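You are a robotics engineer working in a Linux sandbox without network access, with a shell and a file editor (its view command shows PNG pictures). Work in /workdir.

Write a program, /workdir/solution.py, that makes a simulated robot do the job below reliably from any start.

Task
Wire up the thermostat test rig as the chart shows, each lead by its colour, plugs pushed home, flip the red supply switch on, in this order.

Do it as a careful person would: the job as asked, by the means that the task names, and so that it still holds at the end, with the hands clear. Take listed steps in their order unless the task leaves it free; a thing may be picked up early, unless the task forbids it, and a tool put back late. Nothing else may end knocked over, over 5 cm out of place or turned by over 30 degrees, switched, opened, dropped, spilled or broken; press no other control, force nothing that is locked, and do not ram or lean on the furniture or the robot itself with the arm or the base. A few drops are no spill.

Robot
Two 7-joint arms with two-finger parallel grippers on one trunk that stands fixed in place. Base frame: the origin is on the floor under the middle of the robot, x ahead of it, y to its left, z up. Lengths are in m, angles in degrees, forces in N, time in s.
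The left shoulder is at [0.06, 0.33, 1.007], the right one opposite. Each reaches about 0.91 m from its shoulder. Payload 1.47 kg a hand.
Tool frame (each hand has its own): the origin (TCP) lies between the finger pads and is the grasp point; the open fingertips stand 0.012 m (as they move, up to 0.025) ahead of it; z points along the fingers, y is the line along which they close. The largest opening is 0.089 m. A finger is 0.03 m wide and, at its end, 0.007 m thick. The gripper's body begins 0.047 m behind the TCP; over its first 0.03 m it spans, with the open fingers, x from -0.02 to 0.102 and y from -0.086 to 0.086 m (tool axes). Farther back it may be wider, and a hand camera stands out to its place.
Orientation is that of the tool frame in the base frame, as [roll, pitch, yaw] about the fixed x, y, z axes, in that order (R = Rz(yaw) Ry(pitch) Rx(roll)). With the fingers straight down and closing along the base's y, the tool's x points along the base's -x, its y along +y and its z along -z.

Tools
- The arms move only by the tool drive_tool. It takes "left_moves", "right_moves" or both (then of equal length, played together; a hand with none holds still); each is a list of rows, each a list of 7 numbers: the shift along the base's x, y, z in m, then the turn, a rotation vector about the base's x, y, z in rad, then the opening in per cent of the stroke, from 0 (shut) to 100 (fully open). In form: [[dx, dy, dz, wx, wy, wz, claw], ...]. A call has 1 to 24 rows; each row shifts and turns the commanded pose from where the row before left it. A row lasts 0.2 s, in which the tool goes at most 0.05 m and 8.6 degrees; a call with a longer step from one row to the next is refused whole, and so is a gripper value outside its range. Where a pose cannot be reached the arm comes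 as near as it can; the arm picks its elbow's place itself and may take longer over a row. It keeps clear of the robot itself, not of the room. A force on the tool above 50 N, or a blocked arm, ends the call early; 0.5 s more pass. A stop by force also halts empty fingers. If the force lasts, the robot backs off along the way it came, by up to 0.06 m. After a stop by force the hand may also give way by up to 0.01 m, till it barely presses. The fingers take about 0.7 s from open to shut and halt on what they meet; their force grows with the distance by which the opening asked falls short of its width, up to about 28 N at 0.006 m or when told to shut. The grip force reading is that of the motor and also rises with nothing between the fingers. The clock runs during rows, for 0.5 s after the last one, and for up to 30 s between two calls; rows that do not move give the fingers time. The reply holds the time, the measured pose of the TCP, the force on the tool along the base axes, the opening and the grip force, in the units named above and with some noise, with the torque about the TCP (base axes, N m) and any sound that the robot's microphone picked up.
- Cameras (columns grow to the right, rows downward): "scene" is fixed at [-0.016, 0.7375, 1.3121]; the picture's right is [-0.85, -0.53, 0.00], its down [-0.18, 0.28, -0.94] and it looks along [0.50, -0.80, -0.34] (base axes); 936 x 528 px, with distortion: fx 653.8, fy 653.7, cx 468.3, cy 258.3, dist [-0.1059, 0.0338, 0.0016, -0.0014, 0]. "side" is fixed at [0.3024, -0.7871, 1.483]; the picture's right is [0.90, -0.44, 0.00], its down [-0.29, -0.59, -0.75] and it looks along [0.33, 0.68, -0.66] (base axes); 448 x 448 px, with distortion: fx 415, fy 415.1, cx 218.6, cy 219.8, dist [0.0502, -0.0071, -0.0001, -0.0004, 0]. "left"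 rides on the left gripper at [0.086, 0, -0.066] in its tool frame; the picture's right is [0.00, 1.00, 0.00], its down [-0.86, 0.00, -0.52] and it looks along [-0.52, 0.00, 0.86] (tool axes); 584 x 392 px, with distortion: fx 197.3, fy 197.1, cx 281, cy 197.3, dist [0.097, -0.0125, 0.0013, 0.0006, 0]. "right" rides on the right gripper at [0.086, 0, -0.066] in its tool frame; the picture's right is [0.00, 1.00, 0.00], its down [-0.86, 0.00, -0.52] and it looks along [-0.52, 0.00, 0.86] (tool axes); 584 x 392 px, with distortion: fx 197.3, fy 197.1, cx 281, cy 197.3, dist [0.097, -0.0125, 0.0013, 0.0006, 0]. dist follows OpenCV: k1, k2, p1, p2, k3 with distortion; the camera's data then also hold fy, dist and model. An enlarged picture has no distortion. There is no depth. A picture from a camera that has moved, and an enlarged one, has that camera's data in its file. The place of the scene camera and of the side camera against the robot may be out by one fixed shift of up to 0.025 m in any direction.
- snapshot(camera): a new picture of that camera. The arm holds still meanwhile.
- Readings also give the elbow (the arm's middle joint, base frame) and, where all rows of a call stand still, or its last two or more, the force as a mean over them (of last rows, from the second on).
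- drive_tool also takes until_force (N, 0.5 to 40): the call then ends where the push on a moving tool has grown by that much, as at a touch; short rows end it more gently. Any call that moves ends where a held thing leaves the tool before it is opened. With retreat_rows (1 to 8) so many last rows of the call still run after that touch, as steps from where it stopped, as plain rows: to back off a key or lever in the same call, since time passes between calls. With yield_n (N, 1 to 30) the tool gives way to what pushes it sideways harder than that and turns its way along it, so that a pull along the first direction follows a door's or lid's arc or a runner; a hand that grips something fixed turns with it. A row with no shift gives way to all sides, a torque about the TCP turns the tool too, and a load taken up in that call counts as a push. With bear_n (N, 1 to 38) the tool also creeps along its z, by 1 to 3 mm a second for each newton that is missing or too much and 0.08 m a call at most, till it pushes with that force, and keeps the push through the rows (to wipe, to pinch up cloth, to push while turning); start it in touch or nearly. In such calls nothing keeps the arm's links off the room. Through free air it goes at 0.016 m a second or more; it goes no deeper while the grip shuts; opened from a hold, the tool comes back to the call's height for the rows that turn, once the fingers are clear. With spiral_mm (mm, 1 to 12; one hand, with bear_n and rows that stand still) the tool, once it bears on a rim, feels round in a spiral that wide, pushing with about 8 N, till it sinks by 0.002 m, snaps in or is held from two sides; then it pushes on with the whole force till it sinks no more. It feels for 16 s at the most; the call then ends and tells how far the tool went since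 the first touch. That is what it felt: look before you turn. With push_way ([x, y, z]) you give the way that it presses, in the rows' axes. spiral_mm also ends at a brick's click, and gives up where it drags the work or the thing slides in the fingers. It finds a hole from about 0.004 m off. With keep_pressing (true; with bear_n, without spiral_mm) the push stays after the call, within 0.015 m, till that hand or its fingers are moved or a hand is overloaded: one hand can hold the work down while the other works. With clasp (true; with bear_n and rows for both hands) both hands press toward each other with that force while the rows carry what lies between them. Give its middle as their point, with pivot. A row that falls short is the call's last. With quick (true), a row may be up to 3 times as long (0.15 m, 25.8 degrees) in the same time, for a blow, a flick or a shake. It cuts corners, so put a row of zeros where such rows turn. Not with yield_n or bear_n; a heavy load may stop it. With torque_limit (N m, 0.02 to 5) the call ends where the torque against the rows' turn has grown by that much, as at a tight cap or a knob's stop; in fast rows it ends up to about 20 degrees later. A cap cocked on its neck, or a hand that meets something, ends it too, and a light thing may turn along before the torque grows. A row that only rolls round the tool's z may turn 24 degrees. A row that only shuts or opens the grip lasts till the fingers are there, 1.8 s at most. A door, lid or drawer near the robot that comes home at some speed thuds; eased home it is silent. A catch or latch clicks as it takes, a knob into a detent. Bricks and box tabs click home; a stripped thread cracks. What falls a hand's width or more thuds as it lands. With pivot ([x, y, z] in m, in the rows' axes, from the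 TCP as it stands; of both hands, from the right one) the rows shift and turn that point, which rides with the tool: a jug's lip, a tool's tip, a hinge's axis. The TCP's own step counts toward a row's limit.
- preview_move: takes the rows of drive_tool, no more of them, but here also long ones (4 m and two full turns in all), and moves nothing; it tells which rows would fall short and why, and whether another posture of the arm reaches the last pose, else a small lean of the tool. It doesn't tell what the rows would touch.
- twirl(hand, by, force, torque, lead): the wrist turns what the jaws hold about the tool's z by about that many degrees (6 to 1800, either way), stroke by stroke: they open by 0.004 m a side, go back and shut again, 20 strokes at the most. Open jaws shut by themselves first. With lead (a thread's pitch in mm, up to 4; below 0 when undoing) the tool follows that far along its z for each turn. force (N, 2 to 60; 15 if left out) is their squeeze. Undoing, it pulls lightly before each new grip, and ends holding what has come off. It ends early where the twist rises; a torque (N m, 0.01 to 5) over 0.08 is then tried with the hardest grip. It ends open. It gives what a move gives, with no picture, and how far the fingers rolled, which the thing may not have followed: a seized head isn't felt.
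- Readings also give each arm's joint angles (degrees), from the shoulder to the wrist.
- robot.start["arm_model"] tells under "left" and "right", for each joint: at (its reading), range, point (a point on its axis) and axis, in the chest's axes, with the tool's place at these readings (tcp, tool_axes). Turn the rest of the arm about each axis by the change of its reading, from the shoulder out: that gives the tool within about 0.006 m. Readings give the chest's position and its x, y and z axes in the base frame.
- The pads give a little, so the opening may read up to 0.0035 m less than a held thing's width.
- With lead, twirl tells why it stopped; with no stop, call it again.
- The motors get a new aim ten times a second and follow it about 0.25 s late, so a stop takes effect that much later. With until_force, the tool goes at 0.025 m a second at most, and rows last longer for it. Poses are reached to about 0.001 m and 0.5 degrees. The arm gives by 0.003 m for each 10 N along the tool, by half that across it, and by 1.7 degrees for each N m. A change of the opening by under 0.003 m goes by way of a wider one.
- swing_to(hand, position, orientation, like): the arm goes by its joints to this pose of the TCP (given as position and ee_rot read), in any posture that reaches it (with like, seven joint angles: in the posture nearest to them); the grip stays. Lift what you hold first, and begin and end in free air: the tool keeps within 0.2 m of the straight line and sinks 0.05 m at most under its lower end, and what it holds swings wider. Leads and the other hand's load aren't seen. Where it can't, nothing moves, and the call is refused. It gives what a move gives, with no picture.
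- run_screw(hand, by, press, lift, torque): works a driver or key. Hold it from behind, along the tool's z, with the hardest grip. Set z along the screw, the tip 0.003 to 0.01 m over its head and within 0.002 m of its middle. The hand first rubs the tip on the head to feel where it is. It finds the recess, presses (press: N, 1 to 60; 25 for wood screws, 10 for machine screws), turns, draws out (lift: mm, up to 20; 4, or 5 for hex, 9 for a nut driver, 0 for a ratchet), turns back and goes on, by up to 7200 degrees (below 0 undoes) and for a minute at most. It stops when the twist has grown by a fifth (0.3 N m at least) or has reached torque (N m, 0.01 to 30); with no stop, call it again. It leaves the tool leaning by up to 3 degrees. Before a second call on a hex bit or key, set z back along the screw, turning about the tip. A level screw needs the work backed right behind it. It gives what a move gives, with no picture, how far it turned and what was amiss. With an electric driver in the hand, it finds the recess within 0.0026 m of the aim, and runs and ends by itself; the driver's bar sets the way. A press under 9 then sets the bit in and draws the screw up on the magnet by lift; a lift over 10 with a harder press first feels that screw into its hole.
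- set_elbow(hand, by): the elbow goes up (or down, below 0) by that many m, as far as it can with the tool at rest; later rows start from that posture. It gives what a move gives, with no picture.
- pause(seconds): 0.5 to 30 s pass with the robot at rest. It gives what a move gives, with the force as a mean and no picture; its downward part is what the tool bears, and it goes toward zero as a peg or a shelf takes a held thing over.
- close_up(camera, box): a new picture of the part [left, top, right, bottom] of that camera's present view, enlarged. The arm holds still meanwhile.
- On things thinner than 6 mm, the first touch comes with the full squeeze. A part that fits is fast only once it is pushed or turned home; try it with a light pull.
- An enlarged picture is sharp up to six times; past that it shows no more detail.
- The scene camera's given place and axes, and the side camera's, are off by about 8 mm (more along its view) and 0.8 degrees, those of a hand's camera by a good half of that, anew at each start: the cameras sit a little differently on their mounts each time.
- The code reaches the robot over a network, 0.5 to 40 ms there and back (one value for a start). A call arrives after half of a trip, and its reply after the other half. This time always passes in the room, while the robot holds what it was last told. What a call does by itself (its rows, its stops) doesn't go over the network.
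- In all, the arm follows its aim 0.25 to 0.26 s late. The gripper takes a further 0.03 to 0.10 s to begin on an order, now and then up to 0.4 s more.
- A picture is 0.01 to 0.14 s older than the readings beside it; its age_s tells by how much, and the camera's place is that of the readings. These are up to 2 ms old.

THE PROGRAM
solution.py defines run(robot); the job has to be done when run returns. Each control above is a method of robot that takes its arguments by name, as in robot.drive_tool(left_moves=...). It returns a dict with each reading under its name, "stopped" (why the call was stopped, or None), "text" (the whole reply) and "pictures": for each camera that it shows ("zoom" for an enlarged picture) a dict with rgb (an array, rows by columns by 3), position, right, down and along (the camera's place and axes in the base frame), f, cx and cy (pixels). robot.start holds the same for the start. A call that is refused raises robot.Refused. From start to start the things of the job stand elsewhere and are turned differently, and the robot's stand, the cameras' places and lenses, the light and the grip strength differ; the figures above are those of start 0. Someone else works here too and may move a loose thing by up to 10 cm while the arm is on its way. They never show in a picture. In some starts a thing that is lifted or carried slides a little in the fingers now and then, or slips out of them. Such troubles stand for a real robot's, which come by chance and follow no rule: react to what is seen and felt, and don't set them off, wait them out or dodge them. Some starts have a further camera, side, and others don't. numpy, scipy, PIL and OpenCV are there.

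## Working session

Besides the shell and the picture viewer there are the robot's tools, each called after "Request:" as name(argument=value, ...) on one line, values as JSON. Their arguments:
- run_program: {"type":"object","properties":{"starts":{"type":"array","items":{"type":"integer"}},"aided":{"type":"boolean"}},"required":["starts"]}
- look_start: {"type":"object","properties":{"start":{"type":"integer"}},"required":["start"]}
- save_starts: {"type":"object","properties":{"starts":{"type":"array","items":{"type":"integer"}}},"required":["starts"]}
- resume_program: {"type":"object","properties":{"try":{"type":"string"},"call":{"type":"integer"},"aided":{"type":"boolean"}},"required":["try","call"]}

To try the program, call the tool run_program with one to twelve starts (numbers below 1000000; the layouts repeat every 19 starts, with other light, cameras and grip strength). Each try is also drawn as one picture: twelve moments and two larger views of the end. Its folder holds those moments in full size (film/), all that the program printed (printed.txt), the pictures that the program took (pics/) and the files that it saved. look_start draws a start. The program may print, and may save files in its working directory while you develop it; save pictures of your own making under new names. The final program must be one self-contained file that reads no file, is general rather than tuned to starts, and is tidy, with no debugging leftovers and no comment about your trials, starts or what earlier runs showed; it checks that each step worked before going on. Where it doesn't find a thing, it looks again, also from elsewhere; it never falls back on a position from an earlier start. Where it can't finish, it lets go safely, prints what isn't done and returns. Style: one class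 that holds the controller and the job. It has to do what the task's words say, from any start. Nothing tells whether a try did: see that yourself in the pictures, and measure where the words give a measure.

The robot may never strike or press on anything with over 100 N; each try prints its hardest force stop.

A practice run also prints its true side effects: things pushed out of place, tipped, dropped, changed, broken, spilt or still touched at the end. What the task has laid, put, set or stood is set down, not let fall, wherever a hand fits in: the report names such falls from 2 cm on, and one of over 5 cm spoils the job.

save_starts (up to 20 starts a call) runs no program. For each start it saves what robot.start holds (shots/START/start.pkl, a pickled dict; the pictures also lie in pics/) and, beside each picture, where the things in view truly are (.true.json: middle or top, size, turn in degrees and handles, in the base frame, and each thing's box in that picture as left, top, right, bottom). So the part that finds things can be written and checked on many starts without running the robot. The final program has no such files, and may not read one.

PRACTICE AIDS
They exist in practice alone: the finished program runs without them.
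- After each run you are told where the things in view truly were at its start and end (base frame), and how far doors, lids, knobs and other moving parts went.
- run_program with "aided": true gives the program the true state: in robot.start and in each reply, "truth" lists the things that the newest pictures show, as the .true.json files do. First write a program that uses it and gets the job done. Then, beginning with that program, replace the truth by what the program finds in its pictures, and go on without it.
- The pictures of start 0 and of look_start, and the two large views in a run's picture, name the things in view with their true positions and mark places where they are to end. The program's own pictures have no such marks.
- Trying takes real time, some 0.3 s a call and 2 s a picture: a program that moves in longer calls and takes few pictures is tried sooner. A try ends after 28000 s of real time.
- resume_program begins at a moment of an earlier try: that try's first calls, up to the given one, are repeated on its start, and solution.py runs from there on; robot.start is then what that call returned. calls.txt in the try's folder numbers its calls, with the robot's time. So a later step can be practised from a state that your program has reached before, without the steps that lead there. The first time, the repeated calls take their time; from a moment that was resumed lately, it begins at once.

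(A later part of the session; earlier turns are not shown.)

```bash
cd /workdir && sed -n 420,800p core.py
```

```text
    def find_rings(self, view, sockets, within):
        """Where the view shows the mouths of these sockets, as points on the rig's face."""
        step = 0.00025 if within < 0.01 else 0.0004
        span = np.arange(-within, within + step, step)
        bright = np.log(view.rgb.mean(axis=-1) + 15)
        spokes = np.array([[0, np.cos(a), np.sin(a)] for a in np.radians(np.arange(0, 360, 15))])
        scores = {}
        for socket in sockets:
            radius = 0.0022 if "PROBE" in socket else 0.0032
            spots = grid([0], SOCKET_Y[socket] + span, span)
            contrast = [sample(view, bright, spots + spoke * (radius + 0.0002))
                        - sample(view, bright, spots + spoke * (radius - 0.0009)) for spoke in spokes]
            surround = [sample(view, bright, spots + spoke * (radius + out)) for spoke in spokes for out in (0.0017, 0.003)]
            if np.isfinite(surround).all():
                lettering = np.maximum(np.std(surround, axis=0) - 0.05, 0) * (within > 0.004)
                scores[socket] = (np.sort(contrast, axis=0)[:16].mean(axis=0) - 2 * lettering, spots, radius)
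        if not scores:
            return {}
        slack = np.ones((17, 17), np.uint8)
        together = sum(cv2.dilate(np.minimum(score, 0.4), slack) for score, _, _ in scores.values())
        plateau = cv2.dilate((together > together.max() - 0.02).astype(np.uint8), slack)
        rings = {}
        for socket, (score, spots, radius) in scores.items():
            peak = np.unravel_index(np.argmax(score * plateau), score.shape)
            if score[peak] < 0.15:
                continue
            centre, radii = spots[peak], radius + np.linspace(-0.001, 0.0007, 35)
            for _ in range(3):
                profiles = np.exp(sample(view, bright, centre + spokes[:, None] * radii[:, None]))
                rise = np.maximum(np.nan_to_num(np.gradient(profiles, axis=1)), 0) ** 2 + 1e-9
                edges = (rise * radii).sum(axis=1) / rise.sum(axis=1)
                centre = centre + 2 * (edges - edges.mean()) @ spokes / len(spokes)
            rings[socket] = centre
        return rings

    def calibrate(self, hand):
        """Fits the camera's mount and the rig's place to the sockets as seen from several sides."""
        side, rough, sightings = HANDS[hand], self.rig[hand].copy(), []
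        target = np.array([0.0, np.clip(-rough[1], 0.075, 0.17) if hand == "left" else -0.04, 0.0])
        prior = np.array([0.006] * 3 + [0.008] * 3 + [0.02] * 3 + [3.0])

        def errors(values):
            misses = []
            for view, sockets, pixels in sightings:
                self.place_view(view, values[:6], rough + values[6:])
                misses.append((project(view, sockets) - pixels).ravel() / view.focal[0] / 0.0006)
            return np.concatenate(misses + [values / prior])

        self.make_room(hand)
        self.travel(hand, np.array([-0.14, target[1], 0.16, 10.0 * side, 10.0, 0.0]))
        stances = [(0.22, 5, 15, 0), (0.19, 45, 22, 0), (0.19, 0, 28, 0), (0.20, 5, 2, 0), (0.20, 25, 12, 20),
                   (0.20, -15, 18, -15), (0.24, 20, 20, 0), (0.24, 0, 10, 0), (0.21, 25, 30, 0), (0.21, -10, 30, 10)]
        for distance, yaw, pitch, lean in stances:
            poses = (self.aimed_pose(target, distance, side * yaw, pitch + more, side * lean) for more in (0, 8, 16))
            pose = next((pose for pose in poses if self.clearance(pose, STROKE) > 0.025 and pose[2] > 0.06
                         and self.reaches(hand, [pose])), None)
            if pose is None:
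                continue
            self.move(hand, pose, rest=1)
            view = self.balance(self.look(hand, target, 300))
            rings = self.find_rings(view, SOCKET_Y, 0.007 if len(sightings) > 1 else 0.016)
            if len(rings) < 3:
                continue
            sightings.append((view, np.array([[0, SOCKET_Y[socket], 0] for socket in rings]),
                              project(view, np.array(list(rings.values())))))
            fit = least_squares(errors, np.r_[self.mount[hand], self.rig[hand] - rough], loss="soft_l1", x_scale=prior)
            self.mount[hand], self.rig[hand] = fit.x[:6], rough + fit.x[6:]
            if len(sightings) >= 6:
                break
        if len(sightings) < 3:
            raise RuntimeError(f"the {hand} camera did not find the sockets")

    def chart_colours(self, view):
        """The colours of the chart's rows from the top down, or None if the view does not show them clearly."""
        heights, ys = np.arange(0.24, -0.03, -0.001), np.arange(0.22, -0.24, -0.002)
        slope = turn(0.0, 60.0)
        rgb = np.nan_to_num(sample(view, view.rgb, [0.188, 0, 0] + grid(heights, ys, [0]) @ slope.T))
        bars = {ink: cv2.blur(likeness(rgb, ink), (55, 5)) for ink in INKS}
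        column = np.argmax(sum(bar.max(axis=0) for bar in bars.values()))
        tops = {ink: bar[:, column].argmax() for ink, bar in bars.items()}
        rows = {ink: (top - min(tops.values())) * 0.001 / CHART_PITCH for ink, top in tops.items()}
        taken = {round(row): ink for ink, row in rows.items() if abs(row - round(row)) < 0.3
                 and bars[ink][tops[ink], column] > 0.25}
        if len(taken) < len(INKS) or max(taken) >= len(CHART_ROWS):
            return None
        colours = [taken.get(row, "white") for row in range(len(CHART_ROWS))]
        if colours[-1] == "white":  # white is first or last: the dark panel beside the rows tells which
            below = max(tops.values()) + round(CHART_PITCH / 0.001)
            panel = rgb[below - 8:below + 9, max(column - 65, 0):max(column - 45, 1)]
            if not panel.size or np.median(panel) > 0.55 * np.percentile(rgb, 85):
                colours = colours[-1:] + colours[:-1]
        return colours

    def read_chart(self):
        for hand, eye, pitch in (("right", (-0.10, -0.03, 0.24), 38), ("right", (-0.14, -0.12, 0.20), 42),
                                 ("left", (-0.12, 0.06, 0.28), 34), ("left", (-0.16, 0.10, 0.20), 42)):
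            self.make_room(hand)
            self.travel(hand, self.eye_pose(np.array(eye), 0.0, pitch))
            colours = self.chart_colours(self.look(hand, [0.245, -0.02, 0.10], 300))
            if colours:
                self.colour = {socket: colour for row, colour in zip(CHART_ROWS, colours) for socket in row}
                for row, colour in zip(CHART_ROWS, colours):
                    self.note(f"chart: {colour} joins {' and '.join(row)}")
                return
        raise RuntimeError("the chart could not be read")

    def partner(self, socket):
        """The socket for the other end of the same lead."""
        return next(other for row in CHART_ROWS if socket in row for other in row if other != socket)

    def side(self, socket):
        """1 for the left socket of a lead, -1 for the right one."""
        return 1 if SOCKET_Y[socket] > SOCKET_Y[self.partner(socket)] else -1

    # ---------------------------------------------------------------- fitting a plug's model

    def outline(self, plug, eye):
        """Points on a plug's silhouette and the ways outward from them, in the plug's own frame."""
        eye = plug.axes.T @ (eye - plug.centre)
        inner, points, ways = BODY - ROUNDING, [], []
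        tail = np.outer(np.linspace(-0.034, -0.015, 12), [1, 0, 0]) - eye
        for along, first, second in product(range(3), (-1, 1), (-1, 1)):
            i, j = (along + 1) % 3, (along + 2) % 3
            if (first * eye[i] > inner[i]) == (second * eye[j] > inner[j]):
                continue
            edge = np.zeros((14, 3))
            edge[:, along] = np.linspace(-1, 1, len(edge)) * (inner[along] + 0.0004)
            edge[:, i], edge[:, j] = first * inner[i], second * inner[j]
            way = unit(np.cross(edge[0] - eye, np.eye(3)[along]))
            way *= np.sign(way[i] * first + way[j] * second)
            edge += ROUNDING * way
            free = length(np.cross(unit(edge - eye)[:, None], tail)).min(axis=1) > 0.0038
            points += list(edge[free])
            ways += [way] * int(free.sum())
        return np.array(points), np.array(ways)

    def fit_plug(self, guess, views, spread, ranges=(0.003, 0.002, 0.0012, 0.001)):
        """Moves a plug's model till its outline lies on its edges in the views.

        spread tells how far the guess may be out along and about its own axes. The result's support is
        the share of the outline that is borne out, in the view where that is least; its end_support is
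        that share on the plug's two ends.
        """
        plug = Record(**vars(guess))
        spread = np.r_[spread[:3], np.radians(spread[3:]), [0.0007 if len(views) > 1 else 1e-6] * 3 * len(views)]
        drift = np.zeros((len(views), 3))  # each view may be out by a little
        white = guess.colour == "white"
        images = [likeness(view.rgb, guess.colour) for view in views]
        if white:
            top = guess.centre + grid(np.linspace(-0.014, 0.014, 9), [-0.003, 0, 0.003], [0.004]) @ guess.axes.T
            images = [image * 2 / np.nanmax(sample(view, image, top), initial=40) for view, image in zip(views, images)]
        for reach in ranges:
            offsets = np.arange(-reach, reach + 1e-6, 0.0001)
            slopes, misses, seen, origin = [], [], [], []
            for number, (view, image) in enumerate(zip(views, images)):
                points, ways = self.outline(plug, view.eye)
                lines = (points + drift[number])[:, None] + ways[:, None] * offsets[:, None]
                profiles = np.nan_to_num(sample(view, image, plug.centre + lines @ plug.axes.T))
                blur = max(0.00025, 0.6 * length(plug.centre - view.eye) / view.focal[0]) / 0.0001
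                fall = -gaussian_filter1d(profiles, blur, order=1, mode="nearest")
                if white:
                    fall = np.maximum(fall, -0.6 * fall)
                best = np.argmax(fall * (1 - 0.4 * (offsets / reach) ** 2), axis=1)
                slopes.append(np.hstack([ways, np.cross(points, ways), np.kron(np.eye(len(views))[number], ways)]))
                misses.append(offsets[best])
                seen.append(fall[np.arange(len(best)), best] * blur > (0.025 if white else 0.04))
                origin.append(np.full(len(best), number))
            slopes, misses, seen, origin = map(np.concatenate, (slopes, misses, seen, origin))
            strayed = np.r_[plug.axes.T @ (plug.centre - guess.centre),
                            Rotation.from_matrix(guess.axes.T @ plug.axes).as_rotvec(), drift.ravel()]
            weights = seen / 0.001 ** 2
            for _ in range(8):
                normal = slopes.T @ (slopes * weights[:, None]) + np.diag(spread ** -2.0)
                change = np.linalg.solve(normal, slopes.T @ (weights * misses) - strayed / spread ** 2)
                left = misses - slopes @ change
                weights = seen / 0.0005 ** 2 / (1 + (left / (reach / 4)) ** 2)
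            plug.centre = plug.centre + plug.axes @ change[:3]
            plug.axes = plug.axes @ Rotation.from_rotvec(change[3:6]).as_matrix()
            drift += change[6:].reshape(-1, 3)
        borne = seen & (np.abs(left) < 0.0006)
        ends = np.abs(slopes[:, 0]) > 0.3
        plug.support = min(borne[origin == number].mean() for number in range(len(views)))
        plug.end_support = borne[ends].sum() / max(ends.sum(), 1)
        plug.heading = np.degrees(np.arctan2(plug.axes[1, 0], plug.axes[0, 0]))
        plug.rise = np.degrees(np.arcsin(plug.axes[2, 0]))
        return plug

    def search_plug(self, guess, views, spread, shifts):
        """The best of the fits that begin at several shifts along the plug's axis."""
        fits = [self.fit_plug(Record(colour=guess.colour, centre=guess.centre + shift * guess.axes[:, 0],
                                     axes=guess.axes), views, spread) for shift in shifts]
        return max(fits, key=lambda plug: plug.support + plug.end_support - 15 * length(plug.centre - guess.centre))

    # ---------------------------------------------------------------- surveying the table

    def map_leads(self, views):
        """For each colour, a map of where a left and a right view from one place show it over the table."""
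        left, right = (sample(view, view.rgb, grid(MAP_X, MAP_Y, [LYING_Z])) for view in views)
        rgb = np.where((MAP_Y > views[0].eye[1])[:, None], left, right)
        rgb = np.where(np.isfinite(rgb), rgb, np.fmax(left, right))
        rgb = np.where(np.isfinite(rgb), rgb, np.nanmedian(rgb))
        maps, sheen = {}, np.interp(np.median(rgb[70:300, 100:700]), [150, 240], [0.25, 0.48])
        for ink in INKS:
            own = likeness(rgb, ink, sheen)
            board = cv2.morphologyEx(own, cv2.MORPH_OPEN, np.ones((1, 101), np.uint8)) * (MAP_X > -0.022)[:, None]
            bench = cv2.morphologyEx(own, cv2.MORPH_OPEN, np.ones((71, 1), np.uint8)) * (MAP_Y < -0.34)
            ground = np.max([background(255 * own) / 255, board, bench], axis=0)
            maps[ink] = np.clip((own - 1.3 * ground) / np.maximum(1 - ground, 0.3), 0, 1)
        neutral, table = likeness(rgb, "white"), background(rgb.mean(axis=-1))
        inked = cv2.dilate(np.max(list(maps.values()), axis=0), np.ones((7, 7), np.uint8)) > 0.4
        grey = np.where(inked, np.maximum(neutral, table), neutral)
        ridge = cv2.morphologyEx(grey, cv2.MORPH_TOPHAT, cv2.getStructuringElement(cv2.MORPH_ELLIPSE, (21, 21)))
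        rise = np.clip(255 - table, 0, 0.25 * table)
        brighter = (neutral - np.maximum(table, 0.85 * np.median(table)) - 0.25 * rise + 4) / (0.5 * rise + 3)
        maps["white"] = np.clip(np.minimum(brighter, ridge / (0.5 * rise + 12) - 0.2), 0, 1).astype(np.float32)
        return maps

    def spot_plugs(self, maps, colour):
        """Places and headings on the maps that look like a plug of that colour, the likeliest first."""
        own = maps[colour]
        hopeful = np.maximum(own, 0.55 * np.max([maps[other] for other in COLOURS if other != colour], axis=0))
        crowd = cv2.blur(own, (9, 9))
        cells = np.argwhere(cv2.dilate(crowd, np.ones((9, 9), np.uint8))[::2, ::2] > 0.6) * 2
        if not len(cells):
            return []
        cells = cells[np.argsort(-crowd[tuple(cells.T)])[:4000]]

        def mean(image, axes, us, vs):
            spots = (cells[:, None] + (grid(us, vs, [0]).reshape(-1, 3) @ axes.T)[:, :2])[..., ::-1].astype(np.float32)
            return cv2.remap(image, spots, None, cv2.INTER_LINEAR).mean(axis=1)

        headings, scores = np.arange(-180, 180, 7.5), []
        for axes in map(turn, headings):
            scores.append(mean(hopeful, axes, np.linspace(-13, 13, 9), [-4.5, -2, 2, 4.5])
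                          - 0.7 * mean(own, axes, np.linspace(-15, 15, 7), [-12, -10, 10, 12])
                          - 0.5 * mean(own, axes, [20, 23, 27, 32], [-4, 0, 4])
                          - 0.3 * mean(own, axes, [-21, -24], [-7, 7])
                          + 0.4 * mean(hopeful, axes, [-19, -22, -25, -29], [-1, 1]))
        scores, found = np.array(scores), []
        while len(found) < 4 and scores.max() > 0.75:
            way, cell = np.unravel_index(scores.argmax(), scores.shape)
            found.append(Record(colour=colour, centre=np.array([MAP_X[cells[cell, 0]], MAP_Y[cells[cell, 1]], LYING_Z]),
                                axes=turn(headings[way]), score=scores.max()))
            scores[:, length(cells - cells[cell]) < 22] = 0
        return found

    def trace_cable(self, own, anchors):
        """Points 2 mm apart along a lead on its map, from one anchor to the other or to the lead's far end."""
        mask = np.zeros(own.shape, bool)
        mask[::2, ::2] = cv2.blur(own, (2, 2))[::2, ::2] > 0.5
        points = map_points(mask)
        if not 20 < len(points) < 6000:
            return None
        tree = cKDTree(points)
        short, long = (tree.sparse_distance_matrix(tree, hop, output_type="coo_matrix").tocsr() for hop in (0.02, 0.045))
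        long.data *= 1 + long.data / 0.01
        ends = [tree.query(anchor)[1] for anchor in anchors]
        if len(ends) == 2 and not np.isfinite(dijkstra(long, indices=ends[0])[ends[1]]):
            ends.pop()
        while len(ends) < 2:
            far = dijkstra(short, indices=ends[-1] if ends else tree.query(np.median(points, axis=0))[1])
            ends.append(np.argmax(np.where(np.isfinite(far), far, -1)))
        before, chain = dijkstra(long, indices=ends[1], return_predecessors=True)[1], ends[:1]
        while before[chain[-1]] >= 0:
            chain.append(before[chain[-1]])
        line = np.array([points[near].mean(axis=0) for near in tree.query_ball_point(points[chain], 0.0055)])
        line = gaussian_filter1d(line, 1.5, axis=0, mode="nearest")
        along = np.r_[0, np.cumsum(length(np.diff(line, axis=0)))]
        if along[-1] < 0.04:
            return None
        return np.column_stack([np.interp(np.arange(0, along[-1], 0.002), along, values) for values in line.T])

    def find_lead(self, colour, views, maps):
        """A lead as the maps show it: its loose plugs, the line of its cable and points all over its top.

        The line begins at a socket if the lead is plugged in. track is that line as it lies on the map,
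        and shown tells how well the lead's own colour is seen along it.
        """
        eye, own = views[0].eye, maps[colour]
        sockets = [socket for socket in ORDER if socket in self.filled and self.colour[socket] == colour]
        fits = [self.fit_plug(guess, [views[int(guess.centre[1] < eye[1])]], [0.004, 0.004, 0.0007, 3, 2, 10])
                for guess in (self.spot_plugs(maps, colour) if len(sockets) < 2 else [])]
        plugs = sorted((plug for plug in fits if plug.support > 0.3), key=lambda plug: -plug.score - plug.support)
        lead = Record(colour=colour, sockets=sockets, plugs=plugs[:2 - len(sockets)], line=None)
        anchors = [at_height(eye, np.array([-0.04, SOCKET_Y[socket], 0.0]), LYING_Z) for socket in sockets]
        line = self.trace_cable(own, anchors + [plug.centre for plug in lead.plugs])
        lead.points = map_points(own > 0.5)
        if line is None:
            lead.points = at_height(eye, lead.points, TABLE_Z + CABLE)
            return lead
        along = np.arange(len(line)) * 0.002
        from_socket = np.min([np.full(len(line), DROOP), *[along, along[::-1]][:len(sockets)]], axis=0)
        lift = (-TABLE_Z - CABLE / 2) * (1 + np.cos(np.pi * from_socket / DROOP)) / 2
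        apart, nearest = cKDTree(line).query(lead.points)
        on_line = apart < 0.018
        heights = TABLE_Z + CABLE + lift[nearest] * on_line
        lead.points = at_height(eye, lead.points, heights)[on_line | (colour != "white")]
        for plug in lead.plugs:
            lead.points[self.over(plug, lead.points, 0.001), 2] = LYING_Z + BODY[2]
        lead.line = at_height(eye, line, TABLE_Z + CABLE / 2 + lift)
        lead.track, lead.shown = line, map_values(own, line)
        return lead

    def passes_under(self, lead, other):
        """For each point of a lead's line, whether the other lead crosses on top of it there."""
        apart, nearest = cKDTree(other.track).query(lead.track)
        return (apart < 0.0035) & (lead.shown < np.minimum(0.85, other.shown[nearest]))

    def over(self, plug, points, margin):
        """Which of the points lie on a plug's footprint."""
        return (np.abs((points - plug.centre) @ turn(plug.heading))[:, :2] < BODY[:2] + margin).all(axis=1)

    def shows_plug(self, views, socket):
        """Whether a survey's views show the colour of its lead where the plug in a socket would be."""
        view, colour = views[int(SOCKET_Y[socket] < views[0].eye[1])], self.colour[socket]
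        image = likeness(view.rgb, colour, 0.4)
        top = grid(np.linspace(-0.026, -0.008, 8), SOCKET_Y[socket] + np.array([-0.002, 0, 0.002]), [0.004])
        return np.median(np.nan_to_num(sample(view, image, top))) > (0.8 * np.median(image) if colour == "white" else 0.4)

    def survey(self, hand, attempt):
        """Looks down on the table, from another place at each attempt. Returns the leads by colour."""
        eye = VANTAGES[attempt % len(VANTAGES)]
        self.make_room(hand)
        self.travel(hand, self.eye_pose(eye, 5.0 * HANDS[hand], 6.0))
        views = [self.balance(self.look(hand, [-0.185, -0.02 + 0.19 * side, LYING_Z], 325)) for side in (1, -1)]
        for socket in sorted(self.filled):
            if not self.shows_plug(views, socket):
                self.inspect(socket)
        maps = self.map_leads(views)
        return {colour: self.find_lead(colour, views, maps) for colour in COLOURS}

    def free_end(self, leads, socket):
        """The end of a lead that is meant for a socket.

        It has the plug (None if it is not seen), the cable's line from there on, how far along that line
        it is last held down by a plugged lead on the far side of the socket, and the points of all else.
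        """
        lead, side = leads[self.colour[socket]], self.side(socket)
        others = [other for other in leads.values() if other is not lead]
        end = Record(plug=None, line=lead.line, snare=0.0, tied=bool(lead.sockets),
                     clutter=np.vstack([other.points for other in others]))
        if lead.line is None:
            return end
        way = -1 if lead.sockets or side * (lead.line[-1, 1] - lead.line[0, 1]) > 0 else 1
        end.line = lead.line[::way]
        beyond = side * (end.line[:, 1] - SOCKET_Y[socket]) > 0.04
        for other in others:
            if other.sockets and other.line is not None:
                held = np.flatnonzero(beyond & self.passes_under(lead, other)[::way])
                end.snare = max(end.snare, 0.002 * held.max(initial=0))
        plugs = sorted(lead.plugs, key=lambda plug: -side * plug.centre[1])
        if plugs and (len(plugs) + len(lead.sockets) == 2 or length(plugs[0].centre - end.line[0]) < 0.03):
            end.plug = plugs[0]
            local = (lead.points - end.plug.centre) @ turn(end.plug.heading)
            own_loop = (np.abs(local[:, 1]) > 0.0115) & (local[:, 0] > -0.028)
            around = np.vstack([end.clutter, lead.points[own_loop]])
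            around = around[length(around - end.plug.centre) < 0.09]
            on_top = self.over(end.plug, around, -0.001)
            around[on_top, 2] = np.maximum(around[on_top, 2], LYING_Z + BODY[2] + CABLE)
            end.plug.around = around
        return end

    # ---------------------------------------------------------------- planning a grip

    def grasp_pose(self, plug, grip):
        """The tool pose at which the open fingers stand on either side of a plug."""
        pitch = np.radians(grip.pitch)
        frame = turn(plug.heading, 0.0, grip.lean)
        pose = np.array([*plug.centre, plug.heading, grip.pitch, grip.lean])
        pose[:3] += frame[:, 0] * (BODY[0] - grip.nose - TIP * np.sin(pitch) - FINGER * np.cos(pitch))
        tips = grid([-FINGER, FINGER], [-grip.gap / 2 - 0.007, grip.gap / 2 + 0.007], [TIP]).reshape(-1, 3)
        lowest = (pose[:3] + tips @ tool_axes(pose).T)[:, 2].min()
        floor = max(TABLE_Z + grip.lift, plug.centre[2] - 0.009)
        return raised(pose, (floor - lowest) / frame[2, 2])

    def judge_grip(self, plug, grip):
        """Fills in a grip's pose, the share of the plug's side that it holds and what is in its way."""
        grip.pose = self.grasp_pose(plug, grip)
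        axes = tool_axes(grip.pose)
        side = grid(np.linspace(-0.014, 0.014, 15), [0], np.linspace(-0.0055, 0.0055, 12)).reshape(-1, 3)
```

```bash
cd /workdir && sed -n 800,1250p core.py
```

```text
        side = grid(np.linspace(-0.014, 0.014, 15), [0], np.linspace(-0.0055, 0.0055, 12)).reshape(-1, 3)
        side = (plug.centre + side @ turn(plug.heading, 0.0, grip.lean).T - grip.pose[:3]) @ axes
        grip.hold = np.mean((np.abs(side[:, 0]) < FINGER) & (side[:, 2] < TIP))
        x, y, z = ((plug.around - grip.pose[:3]) @ axes).T
        level = (np.abs(x) < FINGER + 0.001) & (z < TIP + 0.0003)
        pinched = level & (np.abs(y) < grip.gap / 2 + 0.002)
        trodden = level & ~pinched & (np.abs(y) < grip.gap / 2 + np.where(z < TIP - 0.006, 0.0155, 0.008))
        grip.hindrance = (3 * pinched.sum() + trodden.sum()) / 60.0
        grip.firm = abs(grip.lean) <= 9 and grip.hold > 0.24
        grip.cost = (grip.hindrance + 6 * max(0.0, 0.6 - grip.hold) + 0.03 * abs(grip.lean)
                     + 0.02 * abs(grip.pitch - 11) + 40 * (0.023 - grip.gap))
        return grip

    def grips(self, plug):
        """The ways to take a plug by its body that keep the hand off the rig, the best first."""
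        found = []
        for pitch, gap, lift in product((5, 11, 18, 26), (0.023, 0.018), (0.001, 0.0053)):
            for lean in sorted(range(-30, 31, 3), key=abs):
                grip = Record(pitch=pitch, gap=gap, lift=lift, lean=lean, nose=0.004)
                if self.clearance(self.grasp_pose(plug, grip), gap) > 0.003:
                    found.append(self.judge_grip(plug, grip))
                    break
        return sorted((grip for grip in found if grip.hold > 0.12), key=lambda grip: grip.cost)

    def in_hand(self, plug, pose):
        """A plug's centre and axes in the frame of the tool at that pose."""
        axes = tool_axes(pose)
        return Record(colour=plug.colour, centre=axes.T @ (plug.centre - pose[:3]), axes=axes.T @ plug.axes)

    def at_pose(self, held, pose):
        axes = tool_axes(pose)
        return Record(colour=held.colour, centre=pose[:3] + axes @ held.centre, axes=axes @ held.axes)

    def holding_pose(self, held, centre, yaw):
        """The tool pose that holds a plug level with its centre at a point."""
        pitch = np.degrees(np.arctan2(held.axes[2, 0], -held.axes[0, 0]))
        return np.array([*(centre - turn(yaw, pitch) @ DOWN @ held.centre), yaw, pitch, 0.0])

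    def before(self, socket):
        """Where the centre of a plug is held with its pin a little in front of its socket."""
        return np.array([-BODY[0] - PIN[self.colour[socket]] - 0.016, SOCKET_Y[socket], 0.0])

    def way_to_grasp(self, grasp):
        """Two waypoints that lead down to a grasp: one high up, which sees it from the side, and one just above."""
        axes = turn(grasp[3])
        aside = axes[:, 1] * np.sign(axes[:2, 1] @ ([-0.17, -0.02] - grasp[:2]) + 1e-9)
        high = self.eye_pose(grasp[:3] - 0.045 * axes[:, 0] + 0.10 * aside + [0, 0, 0.16], grasp[3], grasp[4])
        high[0] = min(high[0], -0.085)
        return [high, raised(grasp, 0.032)]

    def way_to_place(self, held, start, centre):
        """Waypoints that carry a plug from a pose to a point, low, but over the cables that leave the rig."""
        yaw, now = 360.0 * round(start[3] / 360.0), self.at_pose(held, start).centre
        low, high = sorted([now[1], centre[1]])
        crosses = any(low - 0.025 < SOCKET_Y[socket] < high + 0.025 for socket in self.filled)
        lane = min(-0.13 if crosses else -0.075, centre[0])
        lifted = raised(start, np.clip(CARRY_Z - now[2], 0.0, 0.018))
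        clear = np.array([min(lifted[0], lane), lifted[1] + np.clip(centre[1] - now[1], -0.015, 0.015),
                          start[2] + CARRY_Z - now[2], *start[3:5], 0.0])
        hover = centre[0] - (0.012 if centre[2] > LYING_Z + 0.01 else 0.0)
        stations = [[lane, centre[1], CARRY_Z], [hover, centre[1], CARRY_Z], centre]
        return [lifted, clear] + [self.holding_pose(held, np.array(station), yaw) for station in stations]

    def resting_places(self, end, socket):
        """Free places to lay a plug down pointing at the rig: near its socket, halfway there and where it is."""
        places = grid(np.arange(-0.17, -0.05, 0.004), np.arange(*WORK_AREA[:, 1], 0.004), [LYING_Z]).reshape(-1, 3)
        crowd = crowding(end.clutter, places, 0.027) / 60.0
        ys = np.linspace(SOCKET_Y[socket], end.plug.centre[1], 3)
        return [places[np.argmin(crowd + 25 * length(places - [-0.08, y, LYING_Z]))] for y in ys]

    def plan(self, plug, grips, centre, onward):
        """A hand and one of the grips with which the plug gets to a point and that much farther; or None."""
        leftward = wrap(plug.heading) > 0 if abs(wrap(plug.heading)) > 20 else centre[1] > 0.1
        hands = ["left", "right"] if leftward else ["right", "left"]
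        options = [(grip.cost + 0.7 * rank + 1.0 * (winding != 0), hand, winding, grip)
                   for rank, hand in enumerate(hands) for winding in (0, 360 * HANDS[hand]) for grip in grips]
        tried = set()
        for _, hand, winding, grip in sorted(options, key=lambda option: option[0]):
            grasp = grip.pose.copy()
            grasp[3] = wrap(plug.heading) + winding
            if (hand, winding, grip.pitch) in tried or not -60 < HANDS[hand] * grasp[3] < 340:
                continue
            tried.add((hand, winding, grip.pitch))
            carry = self.way_to_place(self.in_hand(plug, grasp), grasp, centre)
            if self.reaches(hand, [*self.way_to_grasp(grasp), grasp, *carry, shifted(carry[-1], x=onward)]):
                return hand, Record(**{**vars(grip), "pose": grasp})
        return None

    # ---------------------------------------------------------------- taking and laying down

    def approach(self, hand, high):
        """Takes the hand to a pose over the table, turning it while it is well up."""
        pose = self.pose(hand)
        between = (pose + 3 * high) / 4
        between[2] = max(between[2], high[2] + 0.02)
        return not self.move(hand, between, high, rest=1) and self.is_at(hand, high, 0.01, 5.0)

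    def close_on(self, hand, grasp):
        """Lowers the open fingers to a grasp and shuts them, unless something lies under them."""
        self.move(hand, raised(grasp, 0.016))
        self.settle(hand, raised(grasp, 0.016))
        self.move(hand, grasp, step=0.002, until_force=4)
        if self.pose(hand)[2] - grasp[2] > 0.005:
            self.note("something lies under the fingers")
            return False
        self.set_gap(hand, 0.0)
        return True

    def take(self, hand, plug, grip):
        """Goes to a plug, looks at it from two sides and grips it. Returns how it sits in the hand, or None."""
        self.gap[hand] = grip.gap
        high, above = self.way_to_grasp(grip.pose)
        if not self.approach(hand, high):
            self.note("the hand did not get to the plug")
            return None
        views = [self.look(hand, plug.centre, 110)]
        if self.move(hand, shifted(raised(above, 0.03), x=-0.01), above, rest=1):
            self.note("the hand was stopped on its way down")
            return None
        views.append(self.look(hand, plug.centre, 150))
        seen = self.search_plug(plug, views, [0.004, 0.004, 0.003, 10, 6, 8], (0.0, -0.003, 0.003))
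        if seen.support < 0.35 or length(seen.centre - plug.centre) > 0.012:
            self.note(f"the {plug.colour} plug is not where it was")
            return None
        grasp = self.grasp_pose(seen, grip)
        grasp[3] = grip.pose[3] + wrap(grasp[3] - grip.pose[3])
        if self.clearance(grasp, grip.gap) < 0.0005 or not self.close_on(hand, grasp):
            return None
        if not 0.0095 < self.width(hand) < 0.0148:
            self.note(f"the fingers shut on {1000 * self.width(hand):.1f} mm, which is not a plug alone")
            self.set_gap(hand, grip.gap)
            return None
        pose = self.pose(hand)
        seen.axes = turn(pose[3], seen.rise, pose[5])
        held = self.in_hand(seen, pose)
        held.centre[1] = 0.0
        return held

    def carry(self, hand, held, centre):
        """Carries the held plug to a point. Returns whether it is still in the fingers."""
        way = self.way_to_place(held, self.pose(hand), centre)
        if not self.move(hand, way[0], step=0.01) and not self.move(hand, *way[1:-1], step=0.025, swing=6.0):
            if centre[2] > LYING_Z + 0.01:
                self.move(hand, way[-1], step=0.008)
        if self.width(hand) < 0.009:
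            self.note(f"the {held.colour} plug slipped out of the fingers")
            return False
        return True

    def lower(self, hand):
        """Lowers what the hand holds till it, or the fingers, touch the table, and lets go."""
        pose = self.pose(hand)
        tips = pose[:3] + grid([-FINGER, FINGER], [-0.018, 0.018], [TIP]).reshape(-1, 3) @ tool_axes(pose).T
        self.move(hand, shifted(pose, z=TABLE_Z + 0.001 - tips[:, 2].min()), step=0.004, until_force=4)
        self.let_go(hand)

    def let_go(self, hand):
        """Opens the fingers a little and takes them up and away."""
        self.set_gap(hand, 0.019)
        self.move(hand, shifted(raised(self.pose(hand), 0.024), x=-0.004), step=0.008)

    def lay_down(self, hand, held, places):
        """Lays the held plug on the first of the places that the hand reaches, else where the hand is."""
        self.note(f"laying the {held.colour} plug down for a new grip")
        place = next((p for p in places if self.reaches(hand, self.way_to_place(held, self.pose(hand), p))), None)
        if place is None or self.carry(hand, held, place):
            self.lower(hand)

    # ---------------------------------------------------------------- drawing a plug out by its cable

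    def dragged(self, chain, targets):
        """Where the first point of a chain ends up when its last point is drawn straight to each target."""
        links = length(np.diff(chain, axis=0))
        chains = np.repeat(chain[None], len(targets), axis=0)
        for share in np.linspace(0, 1, 17)[1:]:
            chains[:, -1] = chain[-1] + share * (targets - chain[-1])
            for i in reversed(range(len(links))):
                chains[:, i] = chains[:, i + 1] + links[i] * unit(chains[:, i] - chains[:, i + 1])
        return chains[:, 0]

    def draws(self, end):
        """Ways to bring a lead's end into the open: where to take its cable, its way there and where to draw it."""
        line, found = end.line, []
        targets = grid(*(np.linspace(*WORK_AREA[:, i], count) for i, count in enumerate((10, 30))), [0])
        targets = targets.reshape(-1, 3)[:, :2]
        high = end.clutter[end.clutter[:, 2] > TABLE_Z + 0.018][::8, :2]
        for i in range(25, len(line) - 25, 5):
            spot, chord = line[i, :2], line[i + 8, :2] - line[i - 8, :2]
            if line[i, 2] > TABLE_Z + 0.014 or length(chord) < 0.029 or 0.002 * i < end.snare + 0.02:
                continue
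            pulls = targets - spot
            slack = 0.002 * (len(line) - i) - length(targets - line[-1, :2])
            usable = (unit(pulls) @ unit(chord) > 0.25) & (length(pulls) > 0.03) & ((slack > 0.015) | (not end.tied))
            if not usable.any():
                continue
            goals, pulls = targets[usable], pulls[usable]
            plugs = self.dragged(line[i % 10:i + 1:10, :2], goals)
            share = np.clip((high - spot) @ pulls.T / length(pulls) ** 2, 0, 1)
            in_way = (length(high[:, None] - spot - share[..., None] * pulls) < 0.02).any(axis=0)
            cost = (crowding(end.clutter, spot, 0.017) / 25.0 + crowding(end.clutter, plugs, 0.023) / 60.0
                    + crowding(end.clutter, goals, 0.025) / 200.0 + 6.0 * in_way + 3.0 * length(pulls)
                    + 80 * length(plugs - np.clip(plugs, *WORK_AREA))
                    + 80 * np.maximum(end.snare + 0.04 - length(plugs - line[0, :2]), 0))
            found.append((cost.min(), spot, np.degrees(np.arctan2(chord[1], chord[0])), goals[cost.argmin()]))
        return [way[1:] for way in sorted(found, key=lambda way: way[0])]

    def draw_out(self, end, colour):
        """Takes a lead by its cable and draws its end into the open. Returns whether there was a way to try."""
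        for spot, heading, goal in self.draws(end)[:8]:
            for hand in sorted(HANDS, key=lambda hand: -HANDS[hand] * (spot[1] + goal[1] + 0.04)):
                yaw = HANDS[hand] * ((HANDS[hand] * heading + 15) % 180 - 15)
                grasp = np.array([*spot, TABLE_Z + TIP + 0.0006, yaw, 0.0, 0.0])
                drawn = np.array([*goal, grasp[2] + 0.014, *grasp[3:]])
                high = np.array([min(spot[0], -0.09), spot[1], 0.08, *grasp[3:]])
                if min(self.clearance(grasp, 0.017), self.clearance(drawn, 0.019)) > 0.003 and self.reaches(
                        hand, [high, grasp, drawn]):
                    self.note(f"drawing the {colour} lead into the open with the {hand} hand")
                    self.gap[hand] = 0.017
                    if self.approach(hand, high) and self.close_on(hand, grasp):
                        if self.width(hand) < 0.007:
                            self.move(hand, raised(grasp, 0.014), drawn, step=0.005, until_force=10)
                        self.lower(hand)
                    return True
        return False

    # ---------------------------------------------------------------- plugging in

    def check_hold(self, hand, held):
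        """Looks at the plug in the fingers. Returns the view and how it sits, or None if it has slid too far."""
        pose = self.pose(hand)
        guess = self.at_pose(held, pose)
        view = self.look(hand, guess.centre + 0.008 * guess.axes[:, 0], 130)
        seen = self.search_plug(guess, [view], [0.002, 0.001, 0.0015, 4, 4, 0.7], (0.0, -0.004, 0.004))
        slide = length(seen.centre - guess.centre)
        tilt = np.degrees(length(seen.axes[:, 0] - guess.axes[:, 0]))
        if slide > 0.0045 or tilt > 10 or seen.support < 0.25:
            self.note(f"the {held.colour} plug has slid in the fingers")
            return view, None
        return view, self.in_hand(seen, pose) if slide > 0.0015 and seen.end_support > 0.5 else held

    def push(self, hand, distance, force):
        """Pushes the held plug toward the rig, then takes the load off. Returns whether it snapped home."""
        self.move(hand, shifted(self.pose(hand), x=distance), step=max(0.0012, distance / 23), until_force=force)
        snapped = self.heard("snap")
        load = -self.state[f"{hand}_ft_force"][0]
        if load > 4:
            self.move(hand, shifted(self.pose(hand), x=-(load - 2) / 2500))
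        return snapped

    def insert(self, hand, held, socket):
        """Feeds the plug, held before its socket, into it. Returns False if it is still held and not in."""
        pin, yaw = PIN[held.colour], 360.0 * round(self.pose(hand)[3] / 360.0)
        for rise in (0.0, 0.002, -0.002):
            ready = self.holding_pose(held, self.before(socket), yaw)
            self.settle(hand, ready)
            view, held = self.check_hold(hand, held)
            if held is None or not self.is_at(hand, ready):
                return False
            mouth = self.find_rings(view, [socket], 0.003).get(socket, np.array([0.0, SOCKET_Y[socket], 0.0]))
            start = self.holding_pose(held, mouth + [-BODY[0] - pin - 0.003, 0, rise], yaw)
            self.move(hand, start, step=0.008)
            self.settle(hand, start)
            snapped = self.push(hand, pin + 0.013, 15)
            entered = self.at_pose(held, self.pose(hand)).centre[0] + BODY[0] + pin > 0.0035
            if entered and not snapped and self.width(hand) > 0.009:
                snapped = self.push(hand, 0.012, 22)
            if snapped:
                self.home.add(socket)
            if snapped or entered or self.width(hand) < 0.009:
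                return True
            self.move(hand, ready, step=0.008)
        return False

    def seating_view(self, socket):
        return self.eye_pose(np.array([-0.13, SOCKET_Y[socket], 0.145]), 0.0, 15.0)

    def seating(self, hand, socket):
        """Looks at a socket from above and notes whether it has a plug, fully in. Returns that plug, or None."""
        guess = Record(colour=self.colour[socket], centre=np.array([-BODY[0], SOCKET_Y[socket], 0.0]), axes=np.eye(3))
        pose = self.seating_view(socket)
        pose[3] = 360.0 * round(self.pose(hand)[3] / 360.0)
        self.move(hand, pose, rest=1)
        plug = self.search_plug(guess, [self.look(hand, guess.centre, 100)], [0.004, 0.001, 0.0002, 10, 0.5, 2],
                                (0.0, -0.004, -0.008))
        present = plug.support > 0.4 and abs(plug.centre[1] - guess.centre[1]) < 0.003
        (self.filled.add if present else self.filled.discard)(socket)
        if not present or (guess.centre[0] - plug.centre[0] > 0.002 and plug.end_support > 0.4):
            self.home.discard(socket)
        return plug if present else None

    def press_home(self, hand, plug, socket):
        """Grips a plug that sits in its socket anew, farther back, and pushes it home."""
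        grasps = (self.grasp_pose(plug, Record(pitch=pitch, gap=0.019, lift=0.001, lean=0, nose=0.008))
                  for pitch in (8, 18, 28))
        grasp = next((g for g in grasps if self.reaches(hand, [raised(g, 0.04), g, shifted(g, x=0.02)])), None)
        if grasp is None:
            return
        self.note(f"pressing the plug in {socket} home")
        self.gap[hand] = 0.019
        if self.move(hand, raised(grasp, 0.04)) or not self.close_on(hand, grasp):
            return
        standoff = -BODY[0] - plug.centre[0]
        if self.width(hand) > 0.009 and (self.push(hand, standoff + 0.013, 22) or standoff < 0.001):
            self.home.add(socket)
        self.let_go(hand)

    def inspect(self, socket):
        """Looks at a socket with the nearer hand, and presses its plug home if that stands out."""
        hand = "left" if SOCKET_Y[socket] + self.rig["left"][1] > 0 else "right"
        self.make_room(hand)
        if self.pose(hand)[2] > 0.14 or abs(self.pose(hand)[3]) > 30:
            self.travel(hand, shifted(self.seating_view(socket), x=-0.09, z=0.05))
        plug = self.seating(hand, socket)
        if plug is None:
            self.note(f"there is no plug in {socket}")
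        elif socket not in self.home:
            self.press_home(hand, plug, socket)
            self.seating(hand, socket)

    def work_toward(self, socket):
        """Does the next thing that brings a socket its plug: plugging it in, or first making that possible."""
        colour, tries = self.colour[socket], self.tries[socket]
        end = self.free_end(self.survey("left" if self.side(socket) > 0 else "right", tries), socket)
        grips = self.grips(end.plug) if end.plug else []
        free = [grip for grip in grips if grip.hindrance < 1.0 + 0.25 * tries]
        if end.plug is None:
            self.note(f"the {colour} plug for {socket} is not in sight")
        stuck = tries > 0 if end.plug is None else not free or (end.snare > 0 and tries < 5) or tries % 5 == 4
        if stuck and end.line is not None and self.draw_out(end, colour):
            return
        if not grips:
            return
        grips, places = free or grips[:4], self.resting_places(end, socket)
        planned = self.plan(end.plug, [grip for grip in grips if grip.firm], self.before(socket), 0.045)
        direct = planned is not None
        for place in places:
            planned = planned or self.plan(end.plug, grips, place, 0.0)
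        if planned is None:
            self.note(f"no hand reaches the {colour} plug")
            if end.line is not None:
                self.draw_out(end, colour)
            return
        hand, grip = planned
        self.note(f"taking the {colour} plug for {socket} with the {hand} hand")
        held = self.take(hand, end.plug, grip)
        if held is None:
            return
        if not direct or self.width(hand) > 0.0131:
            self.lay_down(hand, held, places)
        elif self.carry(hand, held, self.before(socket)):
            if not self.insert(hand, held, socket):
                self.lay_down(hand, held, places)
                return
            self.let_go(hand)
            self.seating(hand, socket)
            if socket in self.home:
                self.note(f"the {colour} plug is home in {socket}")

    def wire_up(self):
        """Fills all sockets. Returns whether a last look at each has found its plug home."""
        for _ in range(55):
            waiting = [socket for socket in ORDER if socket not in self.home]
            if not waiting:
                for socket in SOCKET_Y:
                    self.inspect(socket)
                if len(self.home) == len(SOCKET_Y):
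                    return True
                continue
            socket = min(waiting, key=lambda socket: self.tries[socket] // 8)
            if self.tries[socket] >= 16:
                break
            if socket in self.filled:
                self.inspect(socket)
            else:
                self.work_toward(socket)
            self.tries[socket] += 1
        return False

    # ---------------------------------------------------------------- the switch

    def lamp_lit(self, view):
        """Whether the supply's lamp, a dark spot on its lid while off, is brighter than the lid."""
        span = np.linspace(-0.008, 0.008, 33)
        lid = np.nan_to_num(sample(view, view.rgb[..., 1].copy(), LAMP + grid(span, span, [0])))
        return cv2.blur(lid, (7, 7))[9:-9, 9:-9].min() > 0.8 * np.median(lid) > 0

    def switch_on(self):
        """Presses the rocker's far half down with the shut fingers, till its lamp is lit."""
        for hand, pitch in (("left", 24), ("left", 36), ("right", 24), ("left", 45), ("right", 40)):
            press = np.array([*(ROCKER_ON - turn(0.0, pitch) @ DOWN @ [FINGER, 0, TIP]), 0.0, pitch, 0.0])
            lookout = self.aimed_pose(ROCKER_ON, 0.19, 15.0 * HANDS[hand], pitch - 6)
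            self.make_room(hand)
            self.travel(hand, shifted(lookout, x=-0.08, z=0.03))
            if not self.reaches(hand, [lookout, shifted(press, z=0.03), shifted(press, z=-0.008)]):
                continue
            self.gap[hand] = 0.0
            self.move(hand, lookout, shifted(press, z=0.03), rest=2)
            self.move(hand, shifted(press, z=0.007), step=0.01)
            self.settle(hand, shifted(press, z=0.007))
            self.move(hand, shifted(press, z=-0.007), step=0.001, until_force=7)
            self.move(hand, shifted(press, z=0.03), step=0.015)
            self.gap[hand] = STROKE
            self.move(hand, lookout, rest=2)
            if self.lamp_lit(self.look(hand, LAMP, 110)):
                self.switched_on = True
                self.note("the supply is switched on")
                return

    # ---------------------------------------------------------------- the job

    def finish(self):
        """Lays down what a hand still holds, takes both hands clear and tells what is not done."""
        for hand in HANDS if self.rig["left"].any() else ():
            try:
                if self.gap[hand] == 0.0 and self.width(hand) > 0.002:
                    self.lower(hand)
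                self.park(hand)
            except self.robot.Refused as refusal:
                self.note(f"the {hand} hand could not be parked: {refusal}")
        for socket in ORDER:
            if socket not in self.home:
                self.note(f"not done: no plug is home in {socket}")
        if not self.switched_on:
            self.note("not done: the supply is not switched on")

    def run(self):
        try:
            self.find_rig()
            for hand in HANDS:
                self.calibrate(hand)
            self.read_chart()
            if self.wire_up():
                self.switch_on()
        except (RuntimeError, self.robot.Refused) as error:
            self.note(f"stopping: {error}")
        finally:
            self.finish()


def run(robot):
    RigWirer(robot).run()
```

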